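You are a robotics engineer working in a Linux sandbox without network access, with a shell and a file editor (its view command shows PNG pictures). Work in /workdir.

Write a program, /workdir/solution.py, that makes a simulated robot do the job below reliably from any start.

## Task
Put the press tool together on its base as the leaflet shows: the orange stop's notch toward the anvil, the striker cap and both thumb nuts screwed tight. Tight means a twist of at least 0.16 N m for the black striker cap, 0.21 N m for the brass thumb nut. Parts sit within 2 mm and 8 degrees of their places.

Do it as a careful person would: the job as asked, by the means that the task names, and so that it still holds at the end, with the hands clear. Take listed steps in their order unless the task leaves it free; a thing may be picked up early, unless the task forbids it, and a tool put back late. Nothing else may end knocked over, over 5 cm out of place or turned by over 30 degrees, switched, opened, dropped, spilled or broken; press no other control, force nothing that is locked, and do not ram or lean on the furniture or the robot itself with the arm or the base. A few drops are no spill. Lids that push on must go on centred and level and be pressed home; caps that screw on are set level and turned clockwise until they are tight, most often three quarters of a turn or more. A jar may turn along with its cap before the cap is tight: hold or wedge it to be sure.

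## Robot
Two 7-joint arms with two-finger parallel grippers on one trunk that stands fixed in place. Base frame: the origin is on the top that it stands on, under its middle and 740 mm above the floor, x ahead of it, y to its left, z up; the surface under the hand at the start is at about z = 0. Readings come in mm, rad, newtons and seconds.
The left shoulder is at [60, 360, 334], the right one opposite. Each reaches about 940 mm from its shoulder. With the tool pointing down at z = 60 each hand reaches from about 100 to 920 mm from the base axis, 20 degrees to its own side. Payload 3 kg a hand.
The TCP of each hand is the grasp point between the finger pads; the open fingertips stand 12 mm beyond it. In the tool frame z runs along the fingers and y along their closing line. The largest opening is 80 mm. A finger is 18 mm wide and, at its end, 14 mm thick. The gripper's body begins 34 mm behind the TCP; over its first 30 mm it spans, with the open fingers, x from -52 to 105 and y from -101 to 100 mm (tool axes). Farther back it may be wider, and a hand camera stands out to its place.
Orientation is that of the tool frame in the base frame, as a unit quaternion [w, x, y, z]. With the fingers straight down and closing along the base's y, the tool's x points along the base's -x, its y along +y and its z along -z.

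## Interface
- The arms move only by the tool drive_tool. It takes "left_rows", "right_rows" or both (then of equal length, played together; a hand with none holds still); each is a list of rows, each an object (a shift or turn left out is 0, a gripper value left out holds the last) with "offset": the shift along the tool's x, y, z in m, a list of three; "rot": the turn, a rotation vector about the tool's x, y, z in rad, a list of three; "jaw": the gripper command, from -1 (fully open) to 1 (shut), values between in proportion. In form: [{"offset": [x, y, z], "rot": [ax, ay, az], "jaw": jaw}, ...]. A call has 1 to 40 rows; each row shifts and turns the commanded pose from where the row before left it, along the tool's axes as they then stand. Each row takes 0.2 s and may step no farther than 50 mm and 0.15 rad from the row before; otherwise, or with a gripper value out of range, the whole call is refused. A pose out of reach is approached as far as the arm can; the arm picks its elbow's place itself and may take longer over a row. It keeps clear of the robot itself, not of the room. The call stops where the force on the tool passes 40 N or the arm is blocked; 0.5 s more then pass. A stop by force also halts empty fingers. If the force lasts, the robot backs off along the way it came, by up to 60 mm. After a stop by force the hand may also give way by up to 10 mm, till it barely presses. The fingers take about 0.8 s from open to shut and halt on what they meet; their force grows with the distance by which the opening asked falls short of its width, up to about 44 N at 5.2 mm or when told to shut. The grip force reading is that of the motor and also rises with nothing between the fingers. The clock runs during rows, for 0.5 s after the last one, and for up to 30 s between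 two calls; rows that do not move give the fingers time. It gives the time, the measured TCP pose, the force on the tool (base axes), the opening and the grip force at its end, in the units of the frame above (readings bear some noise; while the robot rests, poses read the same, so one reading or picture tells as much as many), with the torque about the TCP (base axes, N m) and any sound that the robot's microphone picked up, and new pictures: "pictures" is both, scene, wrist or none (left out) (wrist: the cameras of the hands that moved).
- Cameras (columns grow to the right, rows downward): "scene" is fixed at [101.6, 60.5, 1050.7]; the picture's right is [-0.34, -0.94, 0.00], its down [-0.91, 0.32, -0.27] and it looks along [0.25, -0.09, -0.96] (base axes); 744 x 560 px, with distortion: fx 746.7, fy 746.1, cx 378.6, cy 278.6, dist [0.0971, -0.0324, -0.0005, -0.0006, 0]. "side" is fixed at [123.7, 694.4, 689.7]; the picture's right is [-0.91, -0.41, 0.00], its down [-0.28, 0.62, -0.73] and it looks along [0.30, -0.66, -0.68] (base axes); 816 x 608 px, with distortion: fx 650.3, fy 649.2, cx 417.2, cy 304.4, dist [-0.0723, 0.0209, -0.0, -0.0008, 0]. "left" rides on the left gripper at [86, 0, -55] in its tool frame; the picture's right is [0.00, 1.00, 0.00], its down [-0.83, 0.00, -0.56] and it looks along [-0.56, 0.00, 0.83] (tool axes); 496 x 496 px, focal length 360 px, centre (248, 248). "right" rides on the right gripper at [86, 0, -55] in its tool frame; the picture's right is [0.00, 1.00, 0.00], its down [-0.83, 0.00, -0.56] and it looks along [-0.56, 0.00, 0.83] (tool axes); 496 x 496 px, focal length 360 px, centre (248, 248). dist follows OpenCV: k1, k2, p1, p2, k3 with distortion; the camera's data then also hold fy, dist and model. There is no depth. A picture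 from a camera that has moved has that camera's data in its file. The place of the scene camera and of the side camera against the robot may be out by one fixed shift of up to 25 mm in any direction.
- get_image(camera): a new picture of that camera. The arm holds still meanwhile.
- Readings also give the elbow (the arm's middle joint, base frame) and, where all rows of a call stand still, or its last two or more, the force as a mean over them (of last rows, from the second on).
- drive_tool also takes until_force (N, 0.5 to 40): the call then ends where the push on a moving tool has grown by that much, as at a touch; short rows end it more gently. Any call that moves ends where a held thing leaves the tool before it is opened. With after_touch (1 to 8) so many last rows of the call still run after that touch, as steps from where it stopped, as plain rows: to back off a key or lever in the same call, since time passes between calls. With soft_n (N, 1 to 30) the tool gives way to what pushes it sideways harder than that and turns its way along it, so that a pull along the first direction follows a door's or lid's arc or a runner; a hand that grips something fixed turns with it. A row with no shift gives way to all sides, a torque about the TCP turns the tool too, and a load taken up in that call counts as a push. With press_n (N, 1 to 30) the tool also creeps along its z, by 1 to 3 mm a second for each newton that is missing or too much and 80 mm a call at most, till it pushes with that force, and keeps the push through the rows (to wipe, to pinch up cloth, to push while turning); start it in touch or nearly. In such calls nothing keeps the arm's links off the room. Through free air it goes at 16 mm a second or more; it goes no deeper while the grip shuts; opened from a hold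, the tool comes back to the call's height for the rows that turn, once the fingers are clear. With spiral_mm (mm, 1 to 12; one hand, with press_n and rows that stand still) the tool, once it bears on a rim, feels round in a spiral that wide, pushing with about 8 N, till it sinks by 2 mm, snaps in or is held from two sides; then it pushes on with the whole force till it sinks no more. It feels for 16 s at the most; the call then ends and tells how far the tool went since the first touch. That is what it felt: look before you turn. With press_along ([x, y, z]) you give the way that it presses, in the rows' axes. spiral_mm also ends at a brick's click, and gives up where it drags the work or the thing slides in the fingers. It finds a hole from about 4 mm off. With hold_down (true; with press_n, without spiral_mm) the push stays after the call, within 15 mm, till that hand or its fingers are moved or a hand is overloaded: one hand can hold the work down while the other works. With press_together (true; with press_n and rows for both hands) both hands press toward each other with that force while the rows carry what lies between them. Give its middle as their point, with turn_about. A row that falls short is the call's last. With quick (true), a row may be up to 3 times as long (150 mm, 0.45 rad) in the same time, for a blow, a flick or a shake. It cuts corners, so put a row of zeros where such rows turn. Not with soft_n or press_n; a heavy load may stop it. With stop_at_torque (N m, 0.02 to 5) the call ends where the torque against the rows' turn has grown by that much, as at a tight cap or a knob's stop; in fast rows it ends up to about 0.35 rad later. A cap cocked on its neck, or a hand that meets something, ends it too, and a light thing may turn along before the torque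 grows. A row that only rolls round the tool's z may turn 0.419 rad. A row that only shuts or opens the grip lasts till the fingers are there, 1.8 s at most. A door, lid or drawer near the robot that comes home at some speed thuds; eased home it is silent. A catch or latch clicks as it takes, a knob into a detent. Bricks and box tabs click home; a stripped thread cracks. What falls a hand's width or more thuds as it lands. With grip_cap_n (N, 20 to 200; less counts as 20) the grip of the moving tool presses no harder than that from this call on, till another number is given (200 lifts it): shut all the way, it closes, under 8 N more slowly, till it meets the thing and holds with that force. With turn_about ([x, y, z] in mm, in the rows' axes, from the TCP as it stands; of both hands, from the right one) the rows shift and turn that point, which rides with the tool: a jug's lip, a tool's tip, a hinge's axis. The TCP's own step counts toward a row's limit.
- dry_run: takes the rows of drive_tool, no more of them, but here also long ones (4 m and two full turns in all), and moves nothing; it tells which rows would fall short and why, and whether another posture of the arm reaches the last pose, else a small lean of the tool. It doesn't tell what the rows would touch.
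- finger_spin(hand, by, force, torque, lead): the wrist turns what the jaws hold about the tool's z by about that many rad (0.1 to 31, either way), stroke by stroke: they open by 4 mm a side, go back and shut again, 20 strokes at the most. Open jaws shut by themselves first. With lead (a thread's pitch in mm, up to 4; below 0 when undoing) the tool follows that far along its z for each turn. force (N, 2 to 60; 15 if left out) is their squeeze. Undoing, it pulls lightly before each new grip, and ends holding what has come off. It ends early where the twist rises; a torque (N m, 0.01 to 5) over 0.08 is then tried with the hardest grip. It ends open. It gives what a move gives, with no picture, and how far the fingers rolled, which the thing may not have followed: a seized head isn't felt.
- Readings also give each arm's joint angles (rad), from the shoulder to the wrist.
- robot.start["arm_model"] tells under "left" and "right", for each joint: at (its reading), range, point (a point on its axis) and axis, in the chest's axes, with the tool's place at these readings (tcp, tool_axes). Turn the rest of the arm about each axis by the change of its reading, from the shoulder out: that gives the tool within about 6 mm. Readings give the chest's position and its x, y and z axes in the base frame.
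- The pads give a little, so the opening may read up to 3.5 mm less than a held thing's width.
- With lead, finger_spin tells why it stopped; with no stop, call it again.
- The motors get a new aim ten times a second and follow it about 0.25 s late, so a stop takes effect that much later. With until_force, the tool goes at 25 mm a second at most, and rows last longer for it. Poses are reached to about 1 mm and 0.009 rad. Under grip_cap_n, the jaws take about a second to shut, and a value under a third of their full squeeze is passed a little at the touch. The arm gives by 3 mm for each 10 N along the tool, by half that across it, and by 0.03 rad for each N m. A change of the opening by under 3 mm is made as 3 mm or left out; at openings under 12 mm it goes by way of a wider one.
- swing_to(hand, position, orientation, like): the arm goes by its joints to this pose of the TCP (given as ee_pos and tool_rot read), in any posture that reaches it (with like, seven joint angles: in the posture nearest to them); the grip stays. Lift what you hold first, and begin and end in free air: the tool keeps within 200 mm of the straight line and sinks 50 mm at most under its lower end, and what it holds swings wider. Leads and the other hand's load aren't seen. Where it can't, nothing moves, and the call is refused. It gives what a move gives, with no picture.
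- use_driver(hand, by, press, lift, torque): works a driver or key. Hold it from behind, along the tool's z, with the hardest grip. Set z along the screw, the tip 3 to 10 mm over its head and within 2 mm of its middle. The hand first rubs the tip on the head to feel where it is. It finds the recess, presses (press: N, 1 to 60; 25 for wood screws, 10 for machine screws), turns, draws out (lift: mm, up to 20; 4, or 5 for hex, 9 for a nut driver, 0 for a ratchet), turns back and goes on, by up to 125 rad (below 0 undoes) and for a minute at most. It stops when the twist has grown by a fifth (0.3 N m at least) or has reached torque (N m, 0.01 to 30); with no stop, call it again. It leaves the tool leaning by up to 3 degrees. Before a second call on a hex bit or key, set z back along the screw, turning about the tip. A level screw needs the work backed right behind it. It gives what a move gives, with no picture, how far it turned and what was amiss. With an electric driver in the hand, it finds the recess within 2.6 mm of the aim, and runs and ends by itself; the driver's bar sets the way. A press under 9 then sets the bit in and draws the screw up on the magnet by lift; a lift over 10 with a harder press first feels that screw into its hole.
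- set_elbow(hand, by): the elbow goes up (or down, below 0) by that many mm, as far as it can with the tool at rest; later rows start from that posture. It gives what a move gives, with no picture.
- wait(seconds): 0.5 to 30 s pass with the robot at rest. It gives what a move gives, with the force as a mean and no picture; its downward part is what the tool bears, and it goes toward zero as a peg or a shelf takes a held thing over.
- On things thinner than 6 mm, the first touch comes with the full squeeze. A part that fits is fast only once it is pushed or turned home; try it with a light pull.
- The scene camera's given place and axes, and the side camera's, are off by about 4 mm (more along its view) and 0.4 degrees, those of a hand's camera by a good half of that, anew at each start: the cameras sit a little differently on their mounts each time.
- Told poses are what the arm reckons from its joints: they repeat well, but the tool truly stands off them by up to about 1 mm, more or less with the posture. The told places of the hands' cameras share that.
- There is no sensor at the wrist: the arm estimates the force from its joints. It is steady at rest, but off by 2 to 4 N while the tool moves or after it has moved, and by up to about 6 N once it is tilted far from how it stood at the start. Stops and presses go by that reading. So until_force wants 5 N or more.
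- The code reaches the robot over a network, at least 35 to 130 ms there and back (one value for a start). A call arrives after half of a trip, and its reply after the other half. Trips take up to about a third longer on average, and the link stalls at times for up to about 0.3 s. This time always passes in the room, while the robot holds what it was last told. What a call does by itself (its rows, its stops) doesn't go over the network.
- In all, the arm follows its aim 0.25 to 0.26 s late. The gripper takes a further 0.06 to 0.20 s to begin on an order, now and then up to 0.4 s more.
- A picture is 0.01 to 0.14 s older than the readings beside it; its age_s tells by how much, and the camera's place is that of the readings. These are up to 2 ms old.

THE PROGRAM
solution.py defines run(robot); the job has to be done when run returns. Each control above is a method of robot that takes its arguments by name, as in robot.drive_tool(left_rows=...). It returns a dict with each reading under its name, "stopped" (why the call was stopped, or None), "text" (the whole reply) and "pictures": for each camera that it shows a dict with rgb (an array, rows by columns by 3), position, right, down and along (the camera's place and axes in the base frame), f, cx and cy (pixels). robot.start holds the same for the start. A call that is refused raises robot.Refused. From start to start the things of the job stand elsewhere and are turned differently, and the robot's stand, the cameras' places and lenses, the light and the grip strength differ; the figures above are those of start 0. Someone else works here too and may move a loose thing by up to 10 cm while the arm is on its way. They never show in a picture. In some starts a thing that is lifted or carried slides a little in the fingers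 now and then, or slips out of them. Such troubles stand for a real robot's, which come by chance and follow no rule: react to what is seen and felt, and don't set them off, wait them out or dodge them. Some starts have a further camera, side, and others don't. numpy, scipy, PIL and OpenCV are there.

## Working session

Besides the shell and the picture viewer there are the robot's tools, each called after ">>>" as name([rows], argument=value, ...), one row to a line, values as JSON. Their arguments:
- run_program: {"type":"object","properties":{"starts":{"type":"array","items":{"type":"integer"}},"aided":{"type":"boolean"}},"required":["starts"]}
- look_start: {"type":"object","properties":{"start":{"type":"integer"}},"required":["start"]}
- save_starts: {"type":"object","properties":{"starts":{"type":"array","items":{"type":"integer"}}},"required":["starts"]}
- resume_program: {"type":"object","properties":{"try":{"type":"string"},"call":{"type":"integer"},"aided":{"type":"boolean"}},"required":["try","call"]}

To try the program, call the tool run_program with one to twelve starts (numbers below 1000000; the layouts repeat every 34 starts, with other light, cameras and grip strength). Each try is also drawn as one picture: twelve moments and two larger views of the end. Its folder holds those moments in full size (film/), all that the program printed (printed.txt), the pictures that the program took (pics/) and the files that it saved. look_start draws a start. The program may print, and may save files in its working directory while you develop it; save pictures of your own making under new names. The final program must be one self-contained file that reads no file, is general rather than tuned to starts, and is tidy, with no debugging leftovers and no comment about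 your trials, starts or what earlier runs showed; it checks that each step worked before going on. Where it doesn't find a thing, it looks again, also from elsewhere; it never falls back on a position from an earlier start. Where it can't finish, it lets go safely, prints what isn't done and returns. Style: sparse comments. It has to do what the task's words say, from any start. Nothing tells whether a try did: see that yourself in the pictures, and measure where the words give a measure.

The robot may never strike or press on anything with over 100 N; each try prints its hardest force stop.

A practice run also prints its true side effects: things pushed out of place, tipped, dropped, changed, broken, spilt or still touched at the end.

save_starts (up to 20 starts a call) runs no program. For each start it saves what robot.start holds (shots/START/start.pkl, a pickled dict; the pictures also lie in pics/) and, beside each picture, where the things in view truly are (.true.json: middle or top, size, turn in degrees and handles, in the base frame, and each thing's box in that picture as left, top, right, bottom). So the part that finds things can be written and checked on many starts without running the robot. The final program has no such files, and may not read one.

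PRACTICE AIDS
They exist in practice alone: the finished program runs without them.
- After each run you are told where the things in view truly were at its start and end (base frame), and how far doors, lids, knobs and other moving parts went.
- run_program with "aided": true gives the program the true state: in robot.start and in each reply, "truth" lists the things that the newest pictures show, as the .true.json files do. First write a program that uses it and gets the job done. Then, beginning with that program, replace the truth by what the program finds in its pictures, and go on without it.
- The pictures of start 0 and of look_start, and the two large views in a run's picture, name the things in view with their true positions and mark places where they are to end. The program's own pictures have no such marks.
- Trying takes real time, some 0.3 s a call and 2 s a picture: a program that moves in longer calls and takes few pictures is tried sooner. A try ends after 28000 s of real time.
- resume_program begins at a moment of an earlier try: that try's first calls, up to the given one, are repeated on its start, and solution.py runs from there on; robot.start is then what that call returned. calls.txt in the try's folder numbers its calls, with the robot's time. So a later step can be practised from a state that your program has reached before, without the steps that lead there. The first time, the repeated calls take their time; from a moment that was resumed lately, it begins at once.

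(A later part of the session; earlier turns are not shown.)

```bash
cd /workdir && cat src/40_hand.py src/45_rig.py src/50_find.py src/60_carry.py
```

```text
# ---------------------------------------------------------------- hands

CAMERA_MOUNT = Pose((86, 0, -55), rot_y(-np.arcsin(0.5623)) @ rot_z(np.pi / 2))
OPEN = 80.0
OPEN_PADS = Shape([], [stroke(*[(x, s * y, z) for x, y, z in line], step=0.7) for s in (1, -1) for line in (
    ((8.7, 43.5, 9.5), (8.7, 49, 9.5)), ((8.7, 49.4, 9), (8.7, 49.5, -3)), ((6, 49.3, -4.8), (-7.5, 49.3, -4.8)),
    ((-10.15, 49, -4.8), (-10.15, 41, -4.8)), ((-8.7, 40.15, -4), (-8.7, 40.15, 1)))])


def finger_shape(gap):
    return Shape([Solid(half, (outer - inner) / 2, 0, z0, z1, y=s * (gap + inner + outer) / 2) for s in (1, -1)
                  for half, inner, outer, z0, z1 in ((9, 0, 15.5, -5, 12), (10, 9, 22, -14, -4), (10.5, 12, 27, -34, -13))])


class Links:
    """An arm as a chain of balls that hide things in pictures."""

    def __init__(self, balls):
        self.balls = balls

    def hides(self, points, eye):
        centres, length = self.balls[:, :3] - eye, np.linalg.norm(points - eye, axis=1, keepdims=True)
        along = (points - eye) / length @ centres.T
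        return ((along > 0) & (along < length) & ((centres ** 2).sum(1) - along ** 2 < self.balls[:, 3] ** 2)).any(1)


class Hand:
    """One arm with its gripper and camera."""

    def __init__(self, rig, name):
        self.rig, self.name = rig, name
        self.arm = Arm(rig.reading["arm_model"][name], rig.reading["chest position"])
        self.aim = self.pose
        self.mount, self.mount_share = CAMERA_MOUNT, 0.5
        self.table = None
        self.load = None

    def read(self, key):
        return np.array(self.rig.reading[f"{self.name}_{key}"], float)

    @property
    def pose(self):
        return Pose(self.read("ee_pos"), Rotation.from_quat(np.roll(self.read("tool_rot"), -1)).as_matrix())

    @property
    def q(self):
        return self.read("joint angles") * self.arm.signs

    @property
    def gap(self):
        return float(self.read("finger_gap"))

    def balls(self):
        return hand_balls(self.gap, self.load)

    def rows(self, start, poses, step):
        rows = []
        for goal in poses:
            length, angle = start.apart(goal)
            count = int(max(length / step, angle / 0.13)) + 1
            for i in range(count):
                a, b = start.toward(goal, i / count), start.toward(goal, (i + 1) / count)
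                change = a.inverse() @ b
                rows.append({"offset": (change.pos / 1000).tolist(), "rot": to_rotvec(change.rot).tolist()})
            start = goal
        return rows

    def drive(self, rows, goal=None, **options):
        """Plays rows; returns why they stopped early, or None."""
        for first in range(0, len(rows), 40):
            stopped = self.rig.call("drive_tool", **{f"{self.name}_rows": rows[first:first + 40]}, **options)
            if stopped:
                break
        self.aim = self.pose if stopped or goal is None or goal.apart(self.pose)[0] > 8 else goal
        return stopped

    def move(self, *poses, step=30.0, gap=None, **options):
        """Goes through poses on straight lines."""
        rows = self.rows(self.aim, poses, step)
        if gap is not None:
            rows[0]["jaw"] = 1 - gap / 40
        return self.drive(rows, poses[-1], **options)

    def shift(self, by, **options):
        return self.move(self.aim.moved(by), **options)

    def settle(self, pose, tolerance=0.3, point=(0, 0, 0), tries=4):
        """Corrects the aim until a point of the tool stands where the pose puts it."""
        for attempt in range(tries):
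            now = self.pose
            miss = pose(point) - now(point)
            turn = to_rotvec(pose.rot @ now.rot.T)
            if np.linalg.norm(miss * (1, 1, 0.5)) < tolerance and (attempt or np.linalg.norm(turn) < 0.008):
                break
            turn = turn * (attempt == 0 or np.linalg.norm(turn) > 0.012)
            rot = from_rotvec(turn) @ self.aim.rot
            if self.move(Pose(self.aim(point) + miss - rot @ point, rot), step=10.0):
                break

    def set_jaws(self, gap, force=200):
        return self.drive([{"jaw": 1 - gap / 40}], self.aim, grip_cap_n=force)

    def swing(self, q):
        pose = self.arm.tool(q)
        stopped = self.rig.call("swing_to", hand=self.name, position=pose.pos.tolist(), like=(q * self.arm.signs).tolist(),
                                orientation=np.roll(Rotation.from_matrix(pose.rot).as_quat(), 1).tolist())
        self.aim = self.pose if stopped else pose
        return stopped

    def calibrate(self, data):
        """Finds where the camera sits from the dark outlines of the open pads."""
        grey = np.mean(data["rgb"], axis=2)
        faces = np.array([(8.7, y, z) for y in (46, -46) for z in (0, 2, 4, 6)])
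        dark = max(np.median(sample(cv2.blur(grey, (3, 3)), Picture(data, CAMERA_MOUNT).project(faces))), 5)
        outlines = Picture(dict(data, rgb=np.dstack([50 * np.clip(grey / dark, 1.2, 2.2)] * 3)), CAMERA_MOUNT)
        guess = slide(OPEN_PADS, Pose(), [outlines], grid(8, 0.7, np.eye(3)))[0]
        fit = Fit(OPEN_PADS, guess, [outlines], freedoms(5 * np.eye(3)), reaches=(4, 3, 2.5))
        if fit.share > self.mount_share:
            self.mount, self.mount_share = CAMERA_MOUNT.moved(-fit.pose.pos), fit.share

    def picture(self, data=None):
        """A picture whose camera place follows from the tool's; `tool` holds the tool's pose."""
        data = data or self.rig.robot.get_image(camera=self.name)["pictures"][self.name]
        if self.gap > OPEN - 0.4 and self.mount_share < 0.93:
            self.calibrate(data)
        tool = Pose(self.read("ee_pos"), told_place(data).rot @ CAMERA_MOUNT.rot.T)
        picture = Picture(data, tool @ self.mount, self.table)
        if picture.sees_table:
            self.table = picture.table
        picture.tool = tool
        picture.block(Thing("fingers", tool, shape=finger_shape(self.gap)), *MAST)
        for hand in self.rig.hands:
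            links = body_balls(hand.arm, hand.q)
            picture.block(Links(links[:FIRST_WRIST] if hand is self else links), arm_mount(hand.arm.shoulder, 0))
        return picture


class Rig:
    """The robot, its latest readings and what it knows of the room."""

    def __init__(self, robot):
        self.robot, self.reading = robot, dict(robot.start)
        self.hands = [Hand(self, name) for name in ("left", "right")]
        self.room = Room()
        self.rng = np.random.default_rng(0)

    def call(self, control, **arguments):
        """Runs a control; returns why it was stopped or refused, or None."""
        try:
            reply = getattr(self.robot, control)(**arguments)
        except self.robot.Refused as refusal:
            return f"refused: {refusal}"
        self.reading.update(reply)
        return reply["stopped"]

    def other(self, hand):
        return self.hands[hand is self.hands[0]]

    def planner(self, hand, skip=(), as_it_stands=False):
        other = self.other(hand)
        return Planner(hand.arm, self.room, other.arm, other.q if as_it_stands else None, skip)

    def make_way(self, hand, postures):
        """Parks the other arm, if need be, clear of the postures that this one is to take."""
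        other = self.other(hand)
        wanted = np.concatenate([body_balls(hand.arm, q) for q in [hand.q] + list(postures)])

        def room_left(q):
            balls = body_balls(other.arm, q)[FIRST_UPPER + 3:]
            apart = np.linalg.norm(balls[:, None, :3] - wanted[:, :3], axis=-1) - balls[:, 3:] - wanted[:, 3]
            return min(apart.min(), 130)

        best = room_left(other.q) + 30
        if best < 130 or other.pose.pos[2] < 300:
            clear = self.planner(other).gap(np.array(PARKED), other.balls()) > 20
            for q in sorted(itertools.compress(PARKED, clear), key=lambda q: -room_left(q)):
                if (room_left(q) > best or other.pose.pos[2] < 300) and self.swing(other, q):
                    break

    def swing(self, hand, goal):
        """Takes an arm to a posture by a clear way; False if there is none."""
        for _ in range(4):
            if np.abs(hand.q - goal).max() < 0.03:
                return True
            route = self.planner(hand, as_it_stands=True).route(hand.q, goal, hand.balls(), self.rng)
            if route is None:
                return False
            for q in route:
                stopped = hand.swing(q)
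                if stopped and not stopped.startswith("refused"):
                    raise Trouble(f"the {hand.name} arm was stopped on its way: {stopped}")
                if stopped or q is not route[-1] and np.abs(hand.arm.balls(hand.q) - hand.arm.balls(q)).max() > 40:
                    break
            else:
                return True
        return False

    def go(self, hand, goal, later=()):
        self.make_way(hand, [goal, *later])
        if not self.swing(hand, goal):
            raise Trouble(f"the {hand.name} arm finds no clear way")

    def look_at(self, target, distance, bearing=None, leans=(-0.3,), hands=None):
        """A picture of a spot, looking along the given bearing if an arm can; None if no arm gets there."""
        best = None
        for hand in hands or self.hands:
            options = []
            for lean, yaw in itertools.product(leans, np.arange(12) * np.pi / 6):
                rot = rot_z(yaw) @ TOOL_DOWN @ rot_y(lean)
                tool = Pose(target - rot @ CAMERA_MOUNT(distance * UP), rot)
                options.append((0 if bearing is None else 1.5 * abs(wrap(yaw - bearing)), None, [tool], OPEN))
            leg = best_leg(self.planner(hand), hand, sorted(options, key=lambda option: option[0]))
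            if leg and (best is None or leg.cost < best[1].cost):
                best = hand, leg
        if best is None:
            return None
        hand, leg = best
        self.make_way(hand, [leg.q])
        return hand.picture() if self.swing(hand, leg.q) else None


# ---------------------------------------------------------------- finding things

def ramp(values, zero, one):
    return np.clip((values - zero) / (one - zero), 0, 1)


def green(p):
    return ramp(np.hypot(p.red, p.blue), 0.085, 0.045) * ramp(p.light, -1.1, -0.8)


class Patch:
    """A level rectangle of square cells on which pictures are laid; rows run along y."""

    def __init__(self, low, high, step):
        self.low, self.step = np.array(low[:2], float), step
        self.size = tuple(int(n) + 1 for n in (np.array(high[:2]) - self.low) / step)
        self.x, self.y = (self.low[i] + step * np.arange(self.size[i]) for i in (0, 1))

    def lay(self, picture, image, z):
        scale = image.shape[1] / picture.size[0]
        lens = np.diag([picture.focal * scale] * 2 + [1.0])
        lens[:2, 2] = (picture.centre + 0.5) * scale - 0.5
        cells = np.c_[self.step * np.eye(3)[:, :2], np.r_[self.low, z] - picture.place.pos]
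        return cv2.warpPerspective(image.astype(np.float32), lens @ picture.place.rot.T @ cells, self.size,
                                   flags=cv2.INTER_LINEAR | cv2.WARP_INVERSE_MAP)

    def fuse(self, pictures, tint, z):
        """The mean of a tint over the pictures that show each cell, and whether any does."""
        total = weight = np.zeros(self.size[::-1], np.float32)
        for picture in pictures:
            away = (self.x - picture.place.pos[0]) ** 2 + (self.y[:, None] - picture.place.pos[1]) ** 2
            share = (self.lay(picture, picture.open, z) > 0.9) * (1e5 / (away + picture.place.pos[2] ** 2)) ** 2
            total, weight = total + share * self.lay(picture, tint(picture), z), weight + share
        return (total / np.maximum(weight, 1e-6)).astype(np.float32), (weight > 0.01).astype(np.float32)


def table_reach(pictures, axis):
    """How far the green top is seen to reach toward the back (axis 0) or the right (axis 1)."""
    patch = Patch(*(((660, -1100), (900, 700)) if axis == 0 else ((0, -1400), (680, -460))), 5.0)
    value, seen = patch.fuse(pictures, green, 0.0)
    share = (value * seen).sum(axis) / np.maximum(seen.sum(axis), 25)
    places, share = (patch.x, share) if axis == 0 else (patch.y[::-1], share[::-1])
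    ends = np.flatnonzero(share < (0.12, 0.3)[axis])
    return places[max(ends[0] - 1, 0)] if len(ends) else places[-1]


def survey(rig):
    """Pictures of the whole top from both hand cameras; notes where the top ends."""
    room, (left, right) = rig.room, rig.hands
    room.right_wall = min(room.right_wall, right.pose.pos[1] - 110)
    for hand in rig.hands:
        hand.picture(rig.robot.start["pictures"][hand.name])
        hand.shift(max(370 - hand.pose.pos[2], 0) * UP, gap=OPEN)
    room.things = [fixture([Solid(200, 1500, 0, 0, 290)], flat_pose(640, 0), 0),
                   fixture([Solid(500, 1500, 0, 0, 130)], flat_pose(300, 0), 0)]
    pictures = []

    def look(x, y, bearing, hand):
        picture = rig.look_at(vec(x, y, 0), 440, bearing, (-0.3, 0.0), [hand])
        pictures.extend([picture] if picture else [])

    for _ in range(4):
        known = room.right_wall
        look(380, known + 30, -np.pi / 2, right)
        room.right_wall = min(known, table_reach(pictures, 1))
        if room.right_wall > known - 170:
            break
    count = int((400 - room.right_wall) / 290)
    for k, y in enumerate(np.linspace(room.right_wall + 190, 310, count + 1)):
        for x, bearing in ((170, np.pi), (490, 0))[::1 - 2 * (k % 2)]:
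            look(x, y, bearing, left if y > 60 else right)
    room.back_wall = max(room.back_wall, table_reach(pictures, 0))
    return pictures


# ---------------------------------------------------------------- grips and seats

class Grip:
    """A way to hold a part: the tool's pose in the part's frame, the fingertips reaching down to `floor`."""

    def __init__(self, width, floor, lean=0.0, yaw=0.0, along=0.0, cost=0.0):
        height = floor + 12 * np.cos(lean) + 9 * abs(np.sin(lean))
        self.tool = Pose((along, 0, height), rot_z(yaw) @ TOOL_DOWN @ rot_y(lean))
        self.width, self.cost = width, cost + (1.0 + 1.5 * abs(lean) if lean else 0)


LEANS = (0.0, 0.35, -0.3, 0.6, 0.85)
GRIPS = {
    "anvil": [Grip(30, 12, lean) for lean in LEANS],
    "dowel": [Grip(8, 18, lean) for lean in LEANS],
    "stop": [Grip(72, 2, lean, yaw) for lean in LEANS for yaw in (np.pi / 2, -np.pi / 2)]
    + [Grip(22, 2, lean, yaw, along, 1.0) for lean in LEANS[:3] for yaw in (0, np.pi) for along in (24, -24)],
    "collar": [Grip(26, 14, lean) for lean in LEANS],
    "stripper": [Grip(36, 1, lean, 0, along, abs(along) / 20) for lean in LEANS[:3] for along in (-2, 25, -25)],
    "spring": [Grip(26, 20, lean) for lean in LEANS],
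    "plate": [Grip(46, 2, lean, 0, along, abs(along) / 15) for lean in LEANS[:4] for along in (0, 25, -25)],
    "punch": [Grip(20, 57, lean) for lean in LEANS],
    "cap": [Grip(38, 5, lean) for lean in LEANS],
    "nut": [Grip(32, 6, lean) for lean in LEANS],
}


def equivalents(kind, pose):
    """The poses in which a part looks the same as in this one."""
    count = 24 if SHAPES[kind].round else 1 if kind == "stop" else 2
    return [pose @ flat_pose(0, 0, 0, 2 * np.pi * k / count) for k in range(count)]


class Seat:
    """Where a part belongs, in the base's frame; its foot first meets the work at height `entry`."""

    def __init__(self, kind, x, y, z, entry, slides=(0,), torque=None):
        self.kind, self.pose, self.entry = kind, flat_pose(x, y, z), entry
        self.slides, self.torque = slides, torque
        self.part = None


def leaflet_steps():
    sides = (-1, 1)
    return [
        [Seat("anvil", 0, 0, 14, BASE_TOP)],
        [Seat("dowel", s * DOWEL_X, DOWEL_Y, 14, BASE_TOP) for s in sides],
        [Seat("stop", 0, DOWEL_Y - 2, BASE_TOP, 48)],
        [Seat("collar", s * POST_X, 0, BASE_TOP, POST_TOP, (41, 47)) for s in sides],
        [Seat("stripper", 0, 0, 50, POST_TOP, (0, 10, 22, 34))],
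        [Seat("spring", s * POST_X, 0, 58, POST_TOP, (2, 8, 16)) for s in sides],
        [Seat("plate", 0, 0, 90, POST_TOP)],
        [Seat("punch", 0, 0, 50, 110, (0, 5))],
        [Seat("cap", 0, 0, 104, 120, torque=0.16)],
        [Seat("nut", s * POST_X, 0, 104, POST_TOP, torque=0.21) for s in sides],
    ]


class Leg:
    """One end of a carry: the part's pose there, the tool's poses on the way in and the first posture."""

    def __init__(self, cost, q, part, poses, gap):
        self.cost, self.q, self.part, self.poses, self.gap = cost, q, part, poses, gap


def best_leg(planner, hand, options):
    """The cheapest of (extra cost, part's pose, tool's poses, opening) that the arm can do, or None."""
    best = None
    for extra, part, poses, gap in options:
        if best is None or extra + 0.6 < best.cost:
            found = planner.reach(poses, hand_balls(gap), hand.q)
            if found and (best is None or found[0] + extra < best.cost):
                best = Leg(found[0] + extra, found[1], part, poses, gap)
    return best


def ways_in(tool):
    """Extra costs and hovering poses from which to come down on a grip."""
    back = -tool.rot[:, 2]
    yield 0.0, [tool.moved(25 * UP + 35 * back), tool.moved(25 * UP), tool]
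    yield 1.0, [tool.moved(28 * UP), tool]


def plan_pick(rig, hand, part, grip):
    planner = rig.planner(hand, skip=[part])
    for spare, extra in ((22, 0.0), (9, 1.0)):
        gap = min(grip.width + spare, OPEN)
        options = [(extra + cost, pose, poses, gap) for pose in equivalents(part.kind, part.pose)
                   for cost, poses in ways_in(pose @ grip.tool)]
        leg = best_leg(planner, hand, sorted(options, key=lambda option: option[0]))
        if leg:
            return leg
    return None


def plan_place(rig, hand, part, grip, base, seat):
    planner = rig.planner(hand, skip=[part])
    for slide_mm in seat.slides:
        options = []
        for pose in equivalents(seat.kind, base.pose @ seat.pose):
            tool = pose @ grip.tool
            hover = tool.moved((seat.entry - seat.pose.pos[2] + 18) * UP)
            poses = [hover, tool.moved(slide_mm * UP)]
            sides = (1, -1) if seat.kind in ("stripper", "plate") else ()
            options += [(0.0, pose, [hover.moved(105 * s * pose.rot[:, 1])] + poses, grip.width + 8) for s in sides]
            options.append((2.0 * bool(sides), pose, poses, min(grip.width + 8, OPEN)))
        leg = best_leg(planner, hand, options)
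        if leg:
            leg.cost += 0.04 * (slide_mm - seat.slides[0])
            return leg
    return None
```

```bash
cd /workdir && cat dev/log.py dev/tw.py dev/exp4.py dev/exp1.py dev/exp3.py dev/fake.py dev/build.py dev/m.py; cat /tmp/dry.py
```

```text
# ---- development logging
import pickle as _pk, time as _tm, os as _os, sys as _sys
_LOG = open('log.txt', 'w', buffering=1)
_T0 = _tm.time()
np.set_printoptions(precision=2, suppress=True, linewidth=200)
def log(*a): print(*a, file=_LOG)
class Spy:
    def __init__(s, robot):
        s._r = robot; s.start = robot.start; s.Refused = robot.Refused; s.n = 0; s.last = robot.start
        _os.makedirs('rec', exist_ok=True)
    def __getattr__(s, name):
        f = getattr(s._r, name)
        def g(**kw):
            try: r = f(**kw)
            except s.Refused as e:
                log('  REFUSED', name, e, np.array(kw.get('position', 0)), np.array(kw.get('like', 0)), s.last['left_joint angles'], s.last['right_joint angles']); raise
            s.n += 1
            if name == 'get_image':
                s.truth = r.get('truth')
                c = kw['camera']
                p = dict(r['pictures'][c]); p['rgb'] = cv2.imencode('.png', p['rgb'])[1]
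                _pk.dump((c, p, {k: v for k, v in s.last.items() if k not in ('pictures', 'text', 'truth', 'arm_model')}, r.get('truth')), open(f'rec/{s.n:04d}_{c}.pkl', 'wb'))
                log(f'  #{s.n} pic {c}')
            elif name == 'dry_run': log(f'  #{s.n} dry', r['text'])
            else:
                s.last = r
                h = kw.get('hand') or ('left' if 'left_rows' in kw else 'right')
                o = {k: v for k, v in kw.items() if k not in ('hand', 'left_rows', 'right_rows', 'position', 'orientation', 'like')}
                extra = (r['stopped'] or '').split('): ')[-1][:70]
                o = {k: (round(v, 2) if isinstance(v, float) else v) for k, v in o.items() if k != 'press_along'}
                log(f"  #{s.n} t{r['time']} {name[:5]} {h[0]}", r[h + '_ee_pos'], 'F', r[h + '_ft_force'], 'Tz', r[h + '_torque'][2], 'gap', r[h + '_finger_gap'], r[h + '_grip_force'], o or '', extra or '')
            return r
        return g
# true worlds for offline checks
import sys; sys.path.insert(0,'/workdir/dev')
from sol import *
from truth import things
import pickle
np.set_printoptions(precision=2,suppress=True,linewidth=200)
KIND={'press tool base':'base','brass anvil':'anvil','steel dowel':'dowel','orange back stop':'stop','black stop collar':'collar','blue die spring':'spring','silver stripper plate':'stripper','red top plate':'plate','steel punch':'punch','black striker cap':'cap','brass thumb nut':'nut','wooden pin block':'block','wooden plate rest':'rack','press tool leaflet':'leaflet'}
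def true_things(T):
    out=[]
    for t in T:
        k=KIND.get(t['name'])
        if not k: continue
        x,y,z=t['centre'];a=np.radians(t['yaw'])
        if k=='leaflet': P=flat_pose(x,y,0,a)@Pose((0,-96.5,0),rot_x(LEAFLET_LEAN))
        else: P=flat_pose(x,y,z-t['size'][2]/2,a)
        out.append(Thing(k,P,10 if k=='leaflet' else 1))
    return out
def start(s): return pickle.load(open(f'/workdir/shots/{s}/start.pkl','rb'))
WALL={0:-540,1:-540,2:-1040,3:-540,4:-590,5:-540,6:-640,7:-540,8:-540,9:-540,10:-540,11:-1040,12:-640,13:-640,14:-940,15:-1040,16:-740,17:-640,18:-540,19:-740,20:-540,21:-740,22:-540,23:-540,24:-640,25:-740,26:-540,27:-590,28:-540,29:-740,30:-840,31:-640,32:-640,33:-640}
LEAF={2:(610,-380),3:(610,20),8:(610,0),11:(630,-410),14:(610,-350),15:(640,-460),18:(620,0),26:(610,20),32:(610,0)}
def true_room(s):
    r=Room(); r.right_wall=WALL[s]+5; r.back_wall=690 if s in(4,13,27,28) else 740
    T=things(s)
    if s in LEAF: T.append({'name':'press tool leaflet','centre':[*LEAF[s],133],'yaw':-90})
    r.things=true_things(T); return r
import glob, os
class FakeRig:
    def __init__(s,reading): s.reading=reading
_S0=None
def rec(path):
    global _S0
    _S0=_S0 or start(0)
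    c,p,reading,truth=pickle.load(open(path,'rb')); p['rgb']=cv2.imdecode(p['rgb'],1)
    reading=dict(reading,arm_model=_S0['arm_model'])
    return c,p,reading,truth
def draw(pic,things,others=(),scale=1,col=(0,255,255),im=None):
    if im is None: im=cv2.resize(pic.rgb.astype(np.uint8)[:,:,::-1],None,fx=scale,fy=scale,interpolation=cv2.INTER_CUBIC)
    for t in things:
        _,px,n=pic.edges_of(t.shape,t.pose,[o for o in others if o is not t])
        for u in (px+.5)*scale-.5: im[int(round(u[1])),int(round(u[0]))]=col
    return im
def pictures(run):
    """all recorded hand pictures of a run, calibrated"""
    import re
    n=int(re.findall(r'start(\d+)',run)[-1]); S=start(n) if n<34 else None
    hands={}; out=[]
    files=sorted(glob.glob(run+'/rec/*.pkl'))
    for f in files:
        c,p,reading,truth=rec(f)
        if c not in('left','right'): continue
        if c not in hands:
            rig=FakeRig(dict(reading,**{c+'_finger_gap':80})); hands[c]=Hand(rig,c)
            j=json.load(open(f'{run}/pics/000_{c}.json')); j['rgb']=cv2.imread(f'{run}/pics/000_{c}.png')[:,:,::-1]
            hands[c].calibrate(dict(p,rgb=j['rgb']))
        h=hands[c]; h.rig.reading=reading
        pic=h.picture(p); pic.truth=true_things(truth or []); pic.raw=truth; pic.name=run[-10:]+'/'+os.path.basename(f)[:-4]; pic.gap=h.gap; pic.grip=reading[c+'_grip_force']
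        out.append(pic)
    return out
import json
def fit_dims(make,D,obs,iters=4,fixed=(),reach=3):
    """obs: list of [picture,pose,free,others]; returns dims"""
    from scipy.spatial import cKDTree
    D=dict(D); keys=[k for k in D if k not in fixed]
    for it in range(iters):
        sh=make(**D); H=np.eye(len(keys))*1.0; g=np.zeros(len(keys)); shares=[]
        alt=[make(**dict(D,**{k:D[k]+.3})) for k in keys]
        for a in alt: a.step=.3
        for o in obs:
            pic,P0,free,others=o[:4]
            f=Fit(sh,P0,[pic],free,others,reaches=(6,4,3,2.5)); shares.append(f.share); o[4:]=[f]
            pts,px,n=pic.edges_of(sh,f.pose,others)
            if len(pts)<15: continue
            off,w=pic.find_edges(px,n,reach); w=w/(1+(off/(1.5 if it<2 else .7))**2)**2
            slope=np.stack([((pic.project(pts+.1*e)-px)*n).sum(1)*10 for e in np.eye(3)],1)
            Jp=np.c_[slope,np.cross(pts-f.pose(sh.height/2*UP),slope)]@free
            Jd=[]
            for a in alt:
                _,px2,n2=pic.edges_of(a,f.pose)
                d,i=cKDTree(np.c_[px2,8*np.abs(n2)]).query(np.c_[px,8*np.abs(n)])
                v=((px2[i]-px)*n2[i]).sum(1)*np.sign((n*n2[i]).sum(1))/.3
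                Jd.append(np.where((d<6)&(np.abs(v)<8),v,0))
            Jd=np.array(Jd).T
            A=Jp.T@(Jp*w[:,None])+np.eye(Jp.shape[1])*4; B=Jp.T@(Jd*w[:,None])
            st=np.linalg.pinv(free)@np.r_[f.pose(sh.height/2*UP)-P0(sh.height/2*UP),to_rotvec(f.pose.rot@P0.rot.T)]
            H+=Jd.T@(Jd*w[:,None])-B.T@np.linalg.solve(A,B); g+=Jd.T@(w*off)-B.T@np.linalg.solve(A,Jp.T@(w*off)-4*st)
        d=np.linalg.solve(H+3*np.eye(len(keys)),g)
        for k,v in zip(keys,d): D[k]+=float(np.clip(v,-1.5,1.5))
        print('share',np.percentile(shares,[0,25,50,100]))
    print({k:round(v,2) for k,v in D.items()})
    return D


def run(robot, n=None):
    if n is None: robot = Spy(robot)
    rig = Rig(robot)
    t = _tm.process_time()
    pictures = survey(rig)
    log('walls', rig.room.right_wall, rig.room.back_wall, len(pictures), 'cpu', _tm.process_time() - t, [(h.mount.pos, h.mount_share) for h in rig.hands])


def exp_plan(rig, part, base, seat):
    best = None
    for grip in sorted(GRIPS[part.kind], key=lambda g: g.cost):
        if seat.torque and grip.cost: continue
        for hand in rig.hands:
            if best and grip.cost + 1.5 > best[0]: continue
            place = plan_place(rig, hand, part, grip, base, seat)
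            pick = place and plan_pick(rig, hand, part, grip)
            if pick and (best is None or grip.cost + pick.cost + place.cost < best[0]):
                best = (grip.cost + pick.cost + place.cost, hand, grip, pick, place)
    return best

def nearest_truth(robot, kind, pos):
    import tw
    T = [t for t in tw.true_things(robot.truth) if t.kind == kind]
    return min(T, key=lambda t: np.linalg.norm(t.pose.pos - pos)) if T else None

def run(robot, n=None):
    import sys; sys.path.insert(0, '/workdir/dev')
    import tw, os, re
    fake = n is not None
    if not fake:
        n = int(re.findall(r'start(\d+)', os.getcwd())[-1]) if re.findall(r'start(\d+)', os.getcwd()) else [s for s in range(34) if np.allclose(tw.start(s)['left_ee_pos'], robot.start['left_ee_pos'], atol=.3)][0]
        robot = Spy(robot)
    robot.truth = []
    rig = Rig(robot)
    tr = tw.true_room(n % 34)
    rig.room.right_wall, rig.room.back_wall = tr.right_wall, tr.back_wall
    rig.room.things = [Thing(t.kind, Pose(t.pose.pos, t.pose.rot), t.doubt) for t in tr.things]
    base = rig.room.of('base')[0]
    placed = []
    for h in rig.hands: h.picture(robot.start['pictures'][h.name]); log(h.name, h.mount.pos, h.mount_share)
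    for step in leaflet_steps():
        for seat in step:
            loose = [t for t in rig.room.of(seat.kind) if t not in placed]
            t0 = _tm.time()
            part = loose[0]
            plan = exp_plan(rig, part, base, seat)
            if plan is None:
                log('NO PLAN', seat.kind); part.pose = base.pose @ seat.pose; placed.append(part); continue
            cost, hand, grip, pick, place = plan
            log('==', seat.kind, hand.name, 'cost %.1f %.1f %.1f' % (grip.cost, pick.cost, place.cost), 'slide', (place.poses[-1].pos - (place.part @ grip.tool).pos)[2], 'time %.1f' % (_tm.time() - t0))
            if not fake and n == 0 and seat.kind in (): continue
            hand.set_jaws(pick.gap)
            rig.go(hand, pick.q, [place.q])
            log('swing miss', hand.pose.apart(pick.poses[0]), hand.q - pick.q)
            shift = np.zeros(3)
            if not fake:
                pic = hand.picture()
                t = nearest_truth(robot, part.kind, part.pose.pos)
                if np.linalg.norm(t.pose.pos - part.pose.pos) > 3:
                    robot.wait(seconds=1); pic = hand.picture(); t = nearest_truth(robot, part.kind, part.pose.pos)
                shift = t.pose.pos - part.pose.pos
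                log('moved', shift)
                fit = Fit(part.shape, pick.part.moved(shift), [pic], on_table(part.shape, 5), reaches=(5, 3, 2.5))
                log('fit', fit.pose.pos - t.pose.pos, fit.share, fit.count)
            poses = [p.moved(shift) for p in pick.poses]
            hand.move(*poses[:-1])
            hand.move(poses[-1], until_force=12)
            if not fake: hand.settle(poses[-1], 0.6); hand.picture()
            hand.set_jaws(0)
            if fake: robot.r[hand.name + '_finger_gap'] = grip.width
            rig.room.things.remove(part)
            held = hand.pose.inverse() @ pick.part.moved(shift)
            log('held', held.pos)
            hand.load = Thing(part.kind, Pose(grip.tool.inverse().pos + (0, 0, held.pos[2] - grip.tool.inverse().pos[2]), grip.tool.inverse().rot))
            hand.move(*poses[-2::-1])
            if not fake: hand.picture()
            rig.go(hand, place.q)
            target = place.part
            if not fake:
                pic = hand.picture()
                pic.blockers.append(Thing(part.kind, pic.tool @ hand.load.pose))
                fit = Fit(base.shape, base.pose, [pic], on_table(base.shape, 5), placed, reaches=(5, 3, 2.5))
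                tb = nearest_truth(robot, 'base', base.pose.pos)
                log('base fit', fit.pose.pos, np.degrees(fit.pose.yaw), fit.share, fit.count, 'truth', tb and tb.pose.pos, tb and np.degrees(tb.pose.yaw))
                target = fit.pose @ base.pose.inverse() @ place.part
            tool = target @ hand.load.pose.inverse()
            depth = seat.entry - seat.pose.pos[2]
            slide_mm = (place.poses[-1].pos - (place.part @ grip.tool).pos)[2]
            hand.move(tool.moved((depth + 18) * UP), tool.moved((depth + 4) * UP))
            if not fake: hand.settle(tool.moved((depth + 4) * UP), point=hand.load.pose.pos); hand.picture()
            stopped = hand.shift(-(depth + 4 - slide_mm + (0 if slide_mm else 2)) * UP, until_force=10)
            foot = hand.pose(hand.load.pose.pos)
            log('foot at', foot, stopped)
            if not fake and stopped and foot[2] > seat.pose.pos[2] + slide_mm + 4 and not seat.torque:
                hand.drive([{}] * 3, press_n=12, spiral_mm=3, press_along=(-hand.pose.rot[2]).tolist())
                log('foot at', hand.pose(hand.load.pose.pos))
            if not fake: hand.picture()
            if seat.torque:
                for k in range(3):
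                    q0 = hand.q
                    rig.call('finger_spin', hand=hand.name, by=20, force=30, torque=0.35, lead=2)
                    hand.aim = hand.pose
                    log(rig.reading['text'].split('time:')[0], q0, hand.q)
                    if rig.reading['stopped'] or fake: break
            else:
                hand.set_jaws(min(grip.width + 8, 80))
            hand.load = None
            hand.move(tool.moved((depth + 18) * UP))
            part.pose = base.pose @ seat.pose; placed.append(part); rig.room.things.append(part)
            if not fake:
                hand.picture()
                t = nearest_truth(robot, part.kind, part.pose.pos); tb = nearest_truth(robot, 'base', base.pose.pos)
                if t and tb: log('PLACED', part.kind, tb.pose.inverse()(t.pose.pos))
    for h in rig.hands: rig.swing(h, PARKED[0])


def run(robot):
    import sys; sys.path.insert(0, '/workdir/dev')
    import tw
    robot = Spy(robot)
    S = tw.start(9)
    log([k for k in robot.start])
    first = robot.wait(seconds=0.5)
    robot.start = dict(S, **first)
    rig = Rig(robot)
    hand = rig.hands[0] if abs(rig.hands[0].pose.pos[2]) < 200 else rig.hands[1]
    robot.get_image(camera=hand.name)
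    def show(tag):
        T = rig.reading.get('truth') or []
        log(tag, [(t['name'][-8:], t['centre'], t['yaw'], t.get('tilt')) for t in T if t['name'][-3:] in ('cap', 'ase') or t['name'][-3:] == 'nut' and t['centre'][2] > 50], 'Tz', hand.read('torque')[2], 'yaw %.2f' % hand.pose.yaw,
            {k: v for k, v in rig.reading.items() if 'sound' in k or 'hear' in k or 'micro' in k})
    w = hand.gap + 1
    def roll(a, n, dz=0): return [{'rot': [0, 0, a / n], 'offset': [0, 0, dz / n / 1000]}] * n
    hand.drive([{'jaw': 1 - (w + 8) / 40}] + roll(-1.2, 3), grip_cap_n=200); show('open')
    for k in range(24):
        hand.drive([{'jaw': 1}], grip_cap_n=200)
        st = hand.drive(roll(2.4, 6, 0.45), stop_at_torque=0.25); show('turn')
        if st: break
        hand.drive([{'jaw': 1 - (w + 8) / 40}] + roll(-2.4, 6))
    for k in range(3):
        hand.drive([{'jaw': 1 - (w + 8) / 40}] + roll(-0.6, 2)); show('open')
        hand.drive([{'jaw': 1}], grip_cap_n=200); show('shut')
        hand.drive(roll(1.0, 20), stop_at_torque=(0.3, 0.45, 0.6)[k]); show('slow')
        log(rig.reading['text'][:80], rig.reading['text'][-300:])
    for k in range(8):
        hand.drive(roll(0.06, 1)); show('more')
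    hand.drive([{'jaw': 1 - (w + 8) / 40}]); show('open')
    hand.drive([{'offset': [0, 0, -.04]}]); show('up')
    robot.get_image(camera=hand.name)
# kinematic stand-in for the robot: no physics, no pictures
from tw import *
class Fake:
    class Refused(Exception): pass
    def __init__(s,n):
        s.start=start(n); s.r={k:v for k,v in s.start.items() if k!='pictures'}
        s.arms={h:Arm(s.start['arm_model'][h],s.start['chest position']) for h in('left','right')}
        s.q={h:np.array(s.start[h+'_joint angles'])*s.arms[h].signs for h in s.arms}; s.swings=0; s.travel=0
    def reply(s,stopped=None):
        for h,a in s.arms.items():
            P=a.tool(s.q[h]); s.r[h+'_ee_pos']=P.pos; s.r[h+'_tool_rot']=np.roll(Rotation.from_matrix(P.rot).as_quat(),1); s.r[h+'_joint angles']=s.q[h]*a.signs
        return dict(s.r,stopped=stopped)
    def swing_to(s,hand,position,orientation,like):
        q=np.array(like)*s.arms[hand].signs; s.swings+=1; s.travel+=np.abs(q-s.q[hand]).max(); s.q[hand]=q; return s.reply()
    def drive_tool(s,left_rows=None,right_rows=None,**kw):
        h='left' if left_rows else 'right'; a=s.arms[h]; P=a.tool(s.q[h])
        for row in left_rows or right_rows:
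            P=P@Pose(np.array(row.get('offset',(0,0,0)))*1000,from_rotvec(row.get('rot',(0,0,0))))
            s.q[h]=a.follow(s.q[h][None],P)[0][0]
            if 'jaw' in row: s.r[h+'_finger_gap']=40*(1-row['jaw'])
        return s.reply()
    def get_image(s,camera): return {'pictures':s.start['pictures'],'truth':[]}
    def finger_spin(s,**kw): return dict(s.reply(),text='')
    def wait(s,**kw): return s.reply()
import glob,sys
def text(skip=()): return ''.join(open(f).read() for f in sorted(glob.glob('/workdir/src/*.py')) if not any(k in f for k in skip))
if __name__=='__main__':
    t=text()
    open('/workdir/dev/sol.py','w').write(t)
    if len(sys.argv)>1:
        for f in sys.argv[1:]:
            if f!='final': t+='\n'+open(f).read()
        open('/workdir/solution.py','w').write(t)
import sys; sys.path.insert(0,'/workdir/dev')
import pickle,cv2,numpy as np,glob
run,cols,scale=sys.argv[1],int(sys.argv[2]),float(sys.argv[3]); ims=[]
for n in sys.argv[4:]:
    f=glob.glob(f'/workdir/runs/{run}/rec/{int(n):04d}_*')[0]
    im=cv2.imdecode(pickle.load(open(f,'rb'))[1]['rgb'],1)[:,:,::-1].copy()
    im=cv2.resize(im,None,fx=scale*496/im.shape[1],fy=scale*496/im.shape[0],interpolation=cv2.INTER_CUBIC if scale>1 else cv2.INTER_AREA); cv2.putText(im,n,(5,16),0,.5,(0,0,255),1); ims.append(im)
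while len(ims)%cols: ims.append(ims[0]*0)
cv2.imwrite('/workdir/view/a.png',np.vstack([np.hstack(ims[i:i+cols]) for i in range(0,len(ims),cols)]))
import sys,os; sys.path[:0]=['/workdir/dev','/workdir']
os.makedirs('/tmp/dry',exist_ok=True); os.chdir('/tmp/dry')
from fake import *
import solution
for n in map(int,sys.argv[1:]):
    f=Fake(n); solution.log('START',n)
    try: solution.run(f,n)
    except solution.Trouble as e: solution.log('TROUBLE',e)
    solution.log('swings',f.swings,f.travel)
```

```bash
cd /workdir && python3 dev/build.py dev/log.py dev/exp4.py && tail -12 solution.py && free -m
```

```text
                log(f"  #{s.n} t{r['time']} {name[:5]} {h[0]}", r[h + '_ee_pos'], 'F', r[h + '_ft_force'], 'Tz', r[h + '_torque'][2], 'gap', r[h + '_finger_gap'], r[h + '_grip_force'], o or '', extra or '')
            return r
        return g



def run(robot, n=None):
    if n is None: robot = Spy(robot)
    rig = Rig(robot)
    t = _tm.process_time()
    pictures = survey(rig)
    log('walls', rig.room.right_wall, rig.room.back_wall, len(pictures), 'cpu', _tm.process_time() - t, [(h.mount.pos, h.mount_share) for h in rig.hands])
               total        used        free      shared  buff/cache   available
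Mem:            3984         319        3459          13         425        3665
Swap:              0           0           0
```

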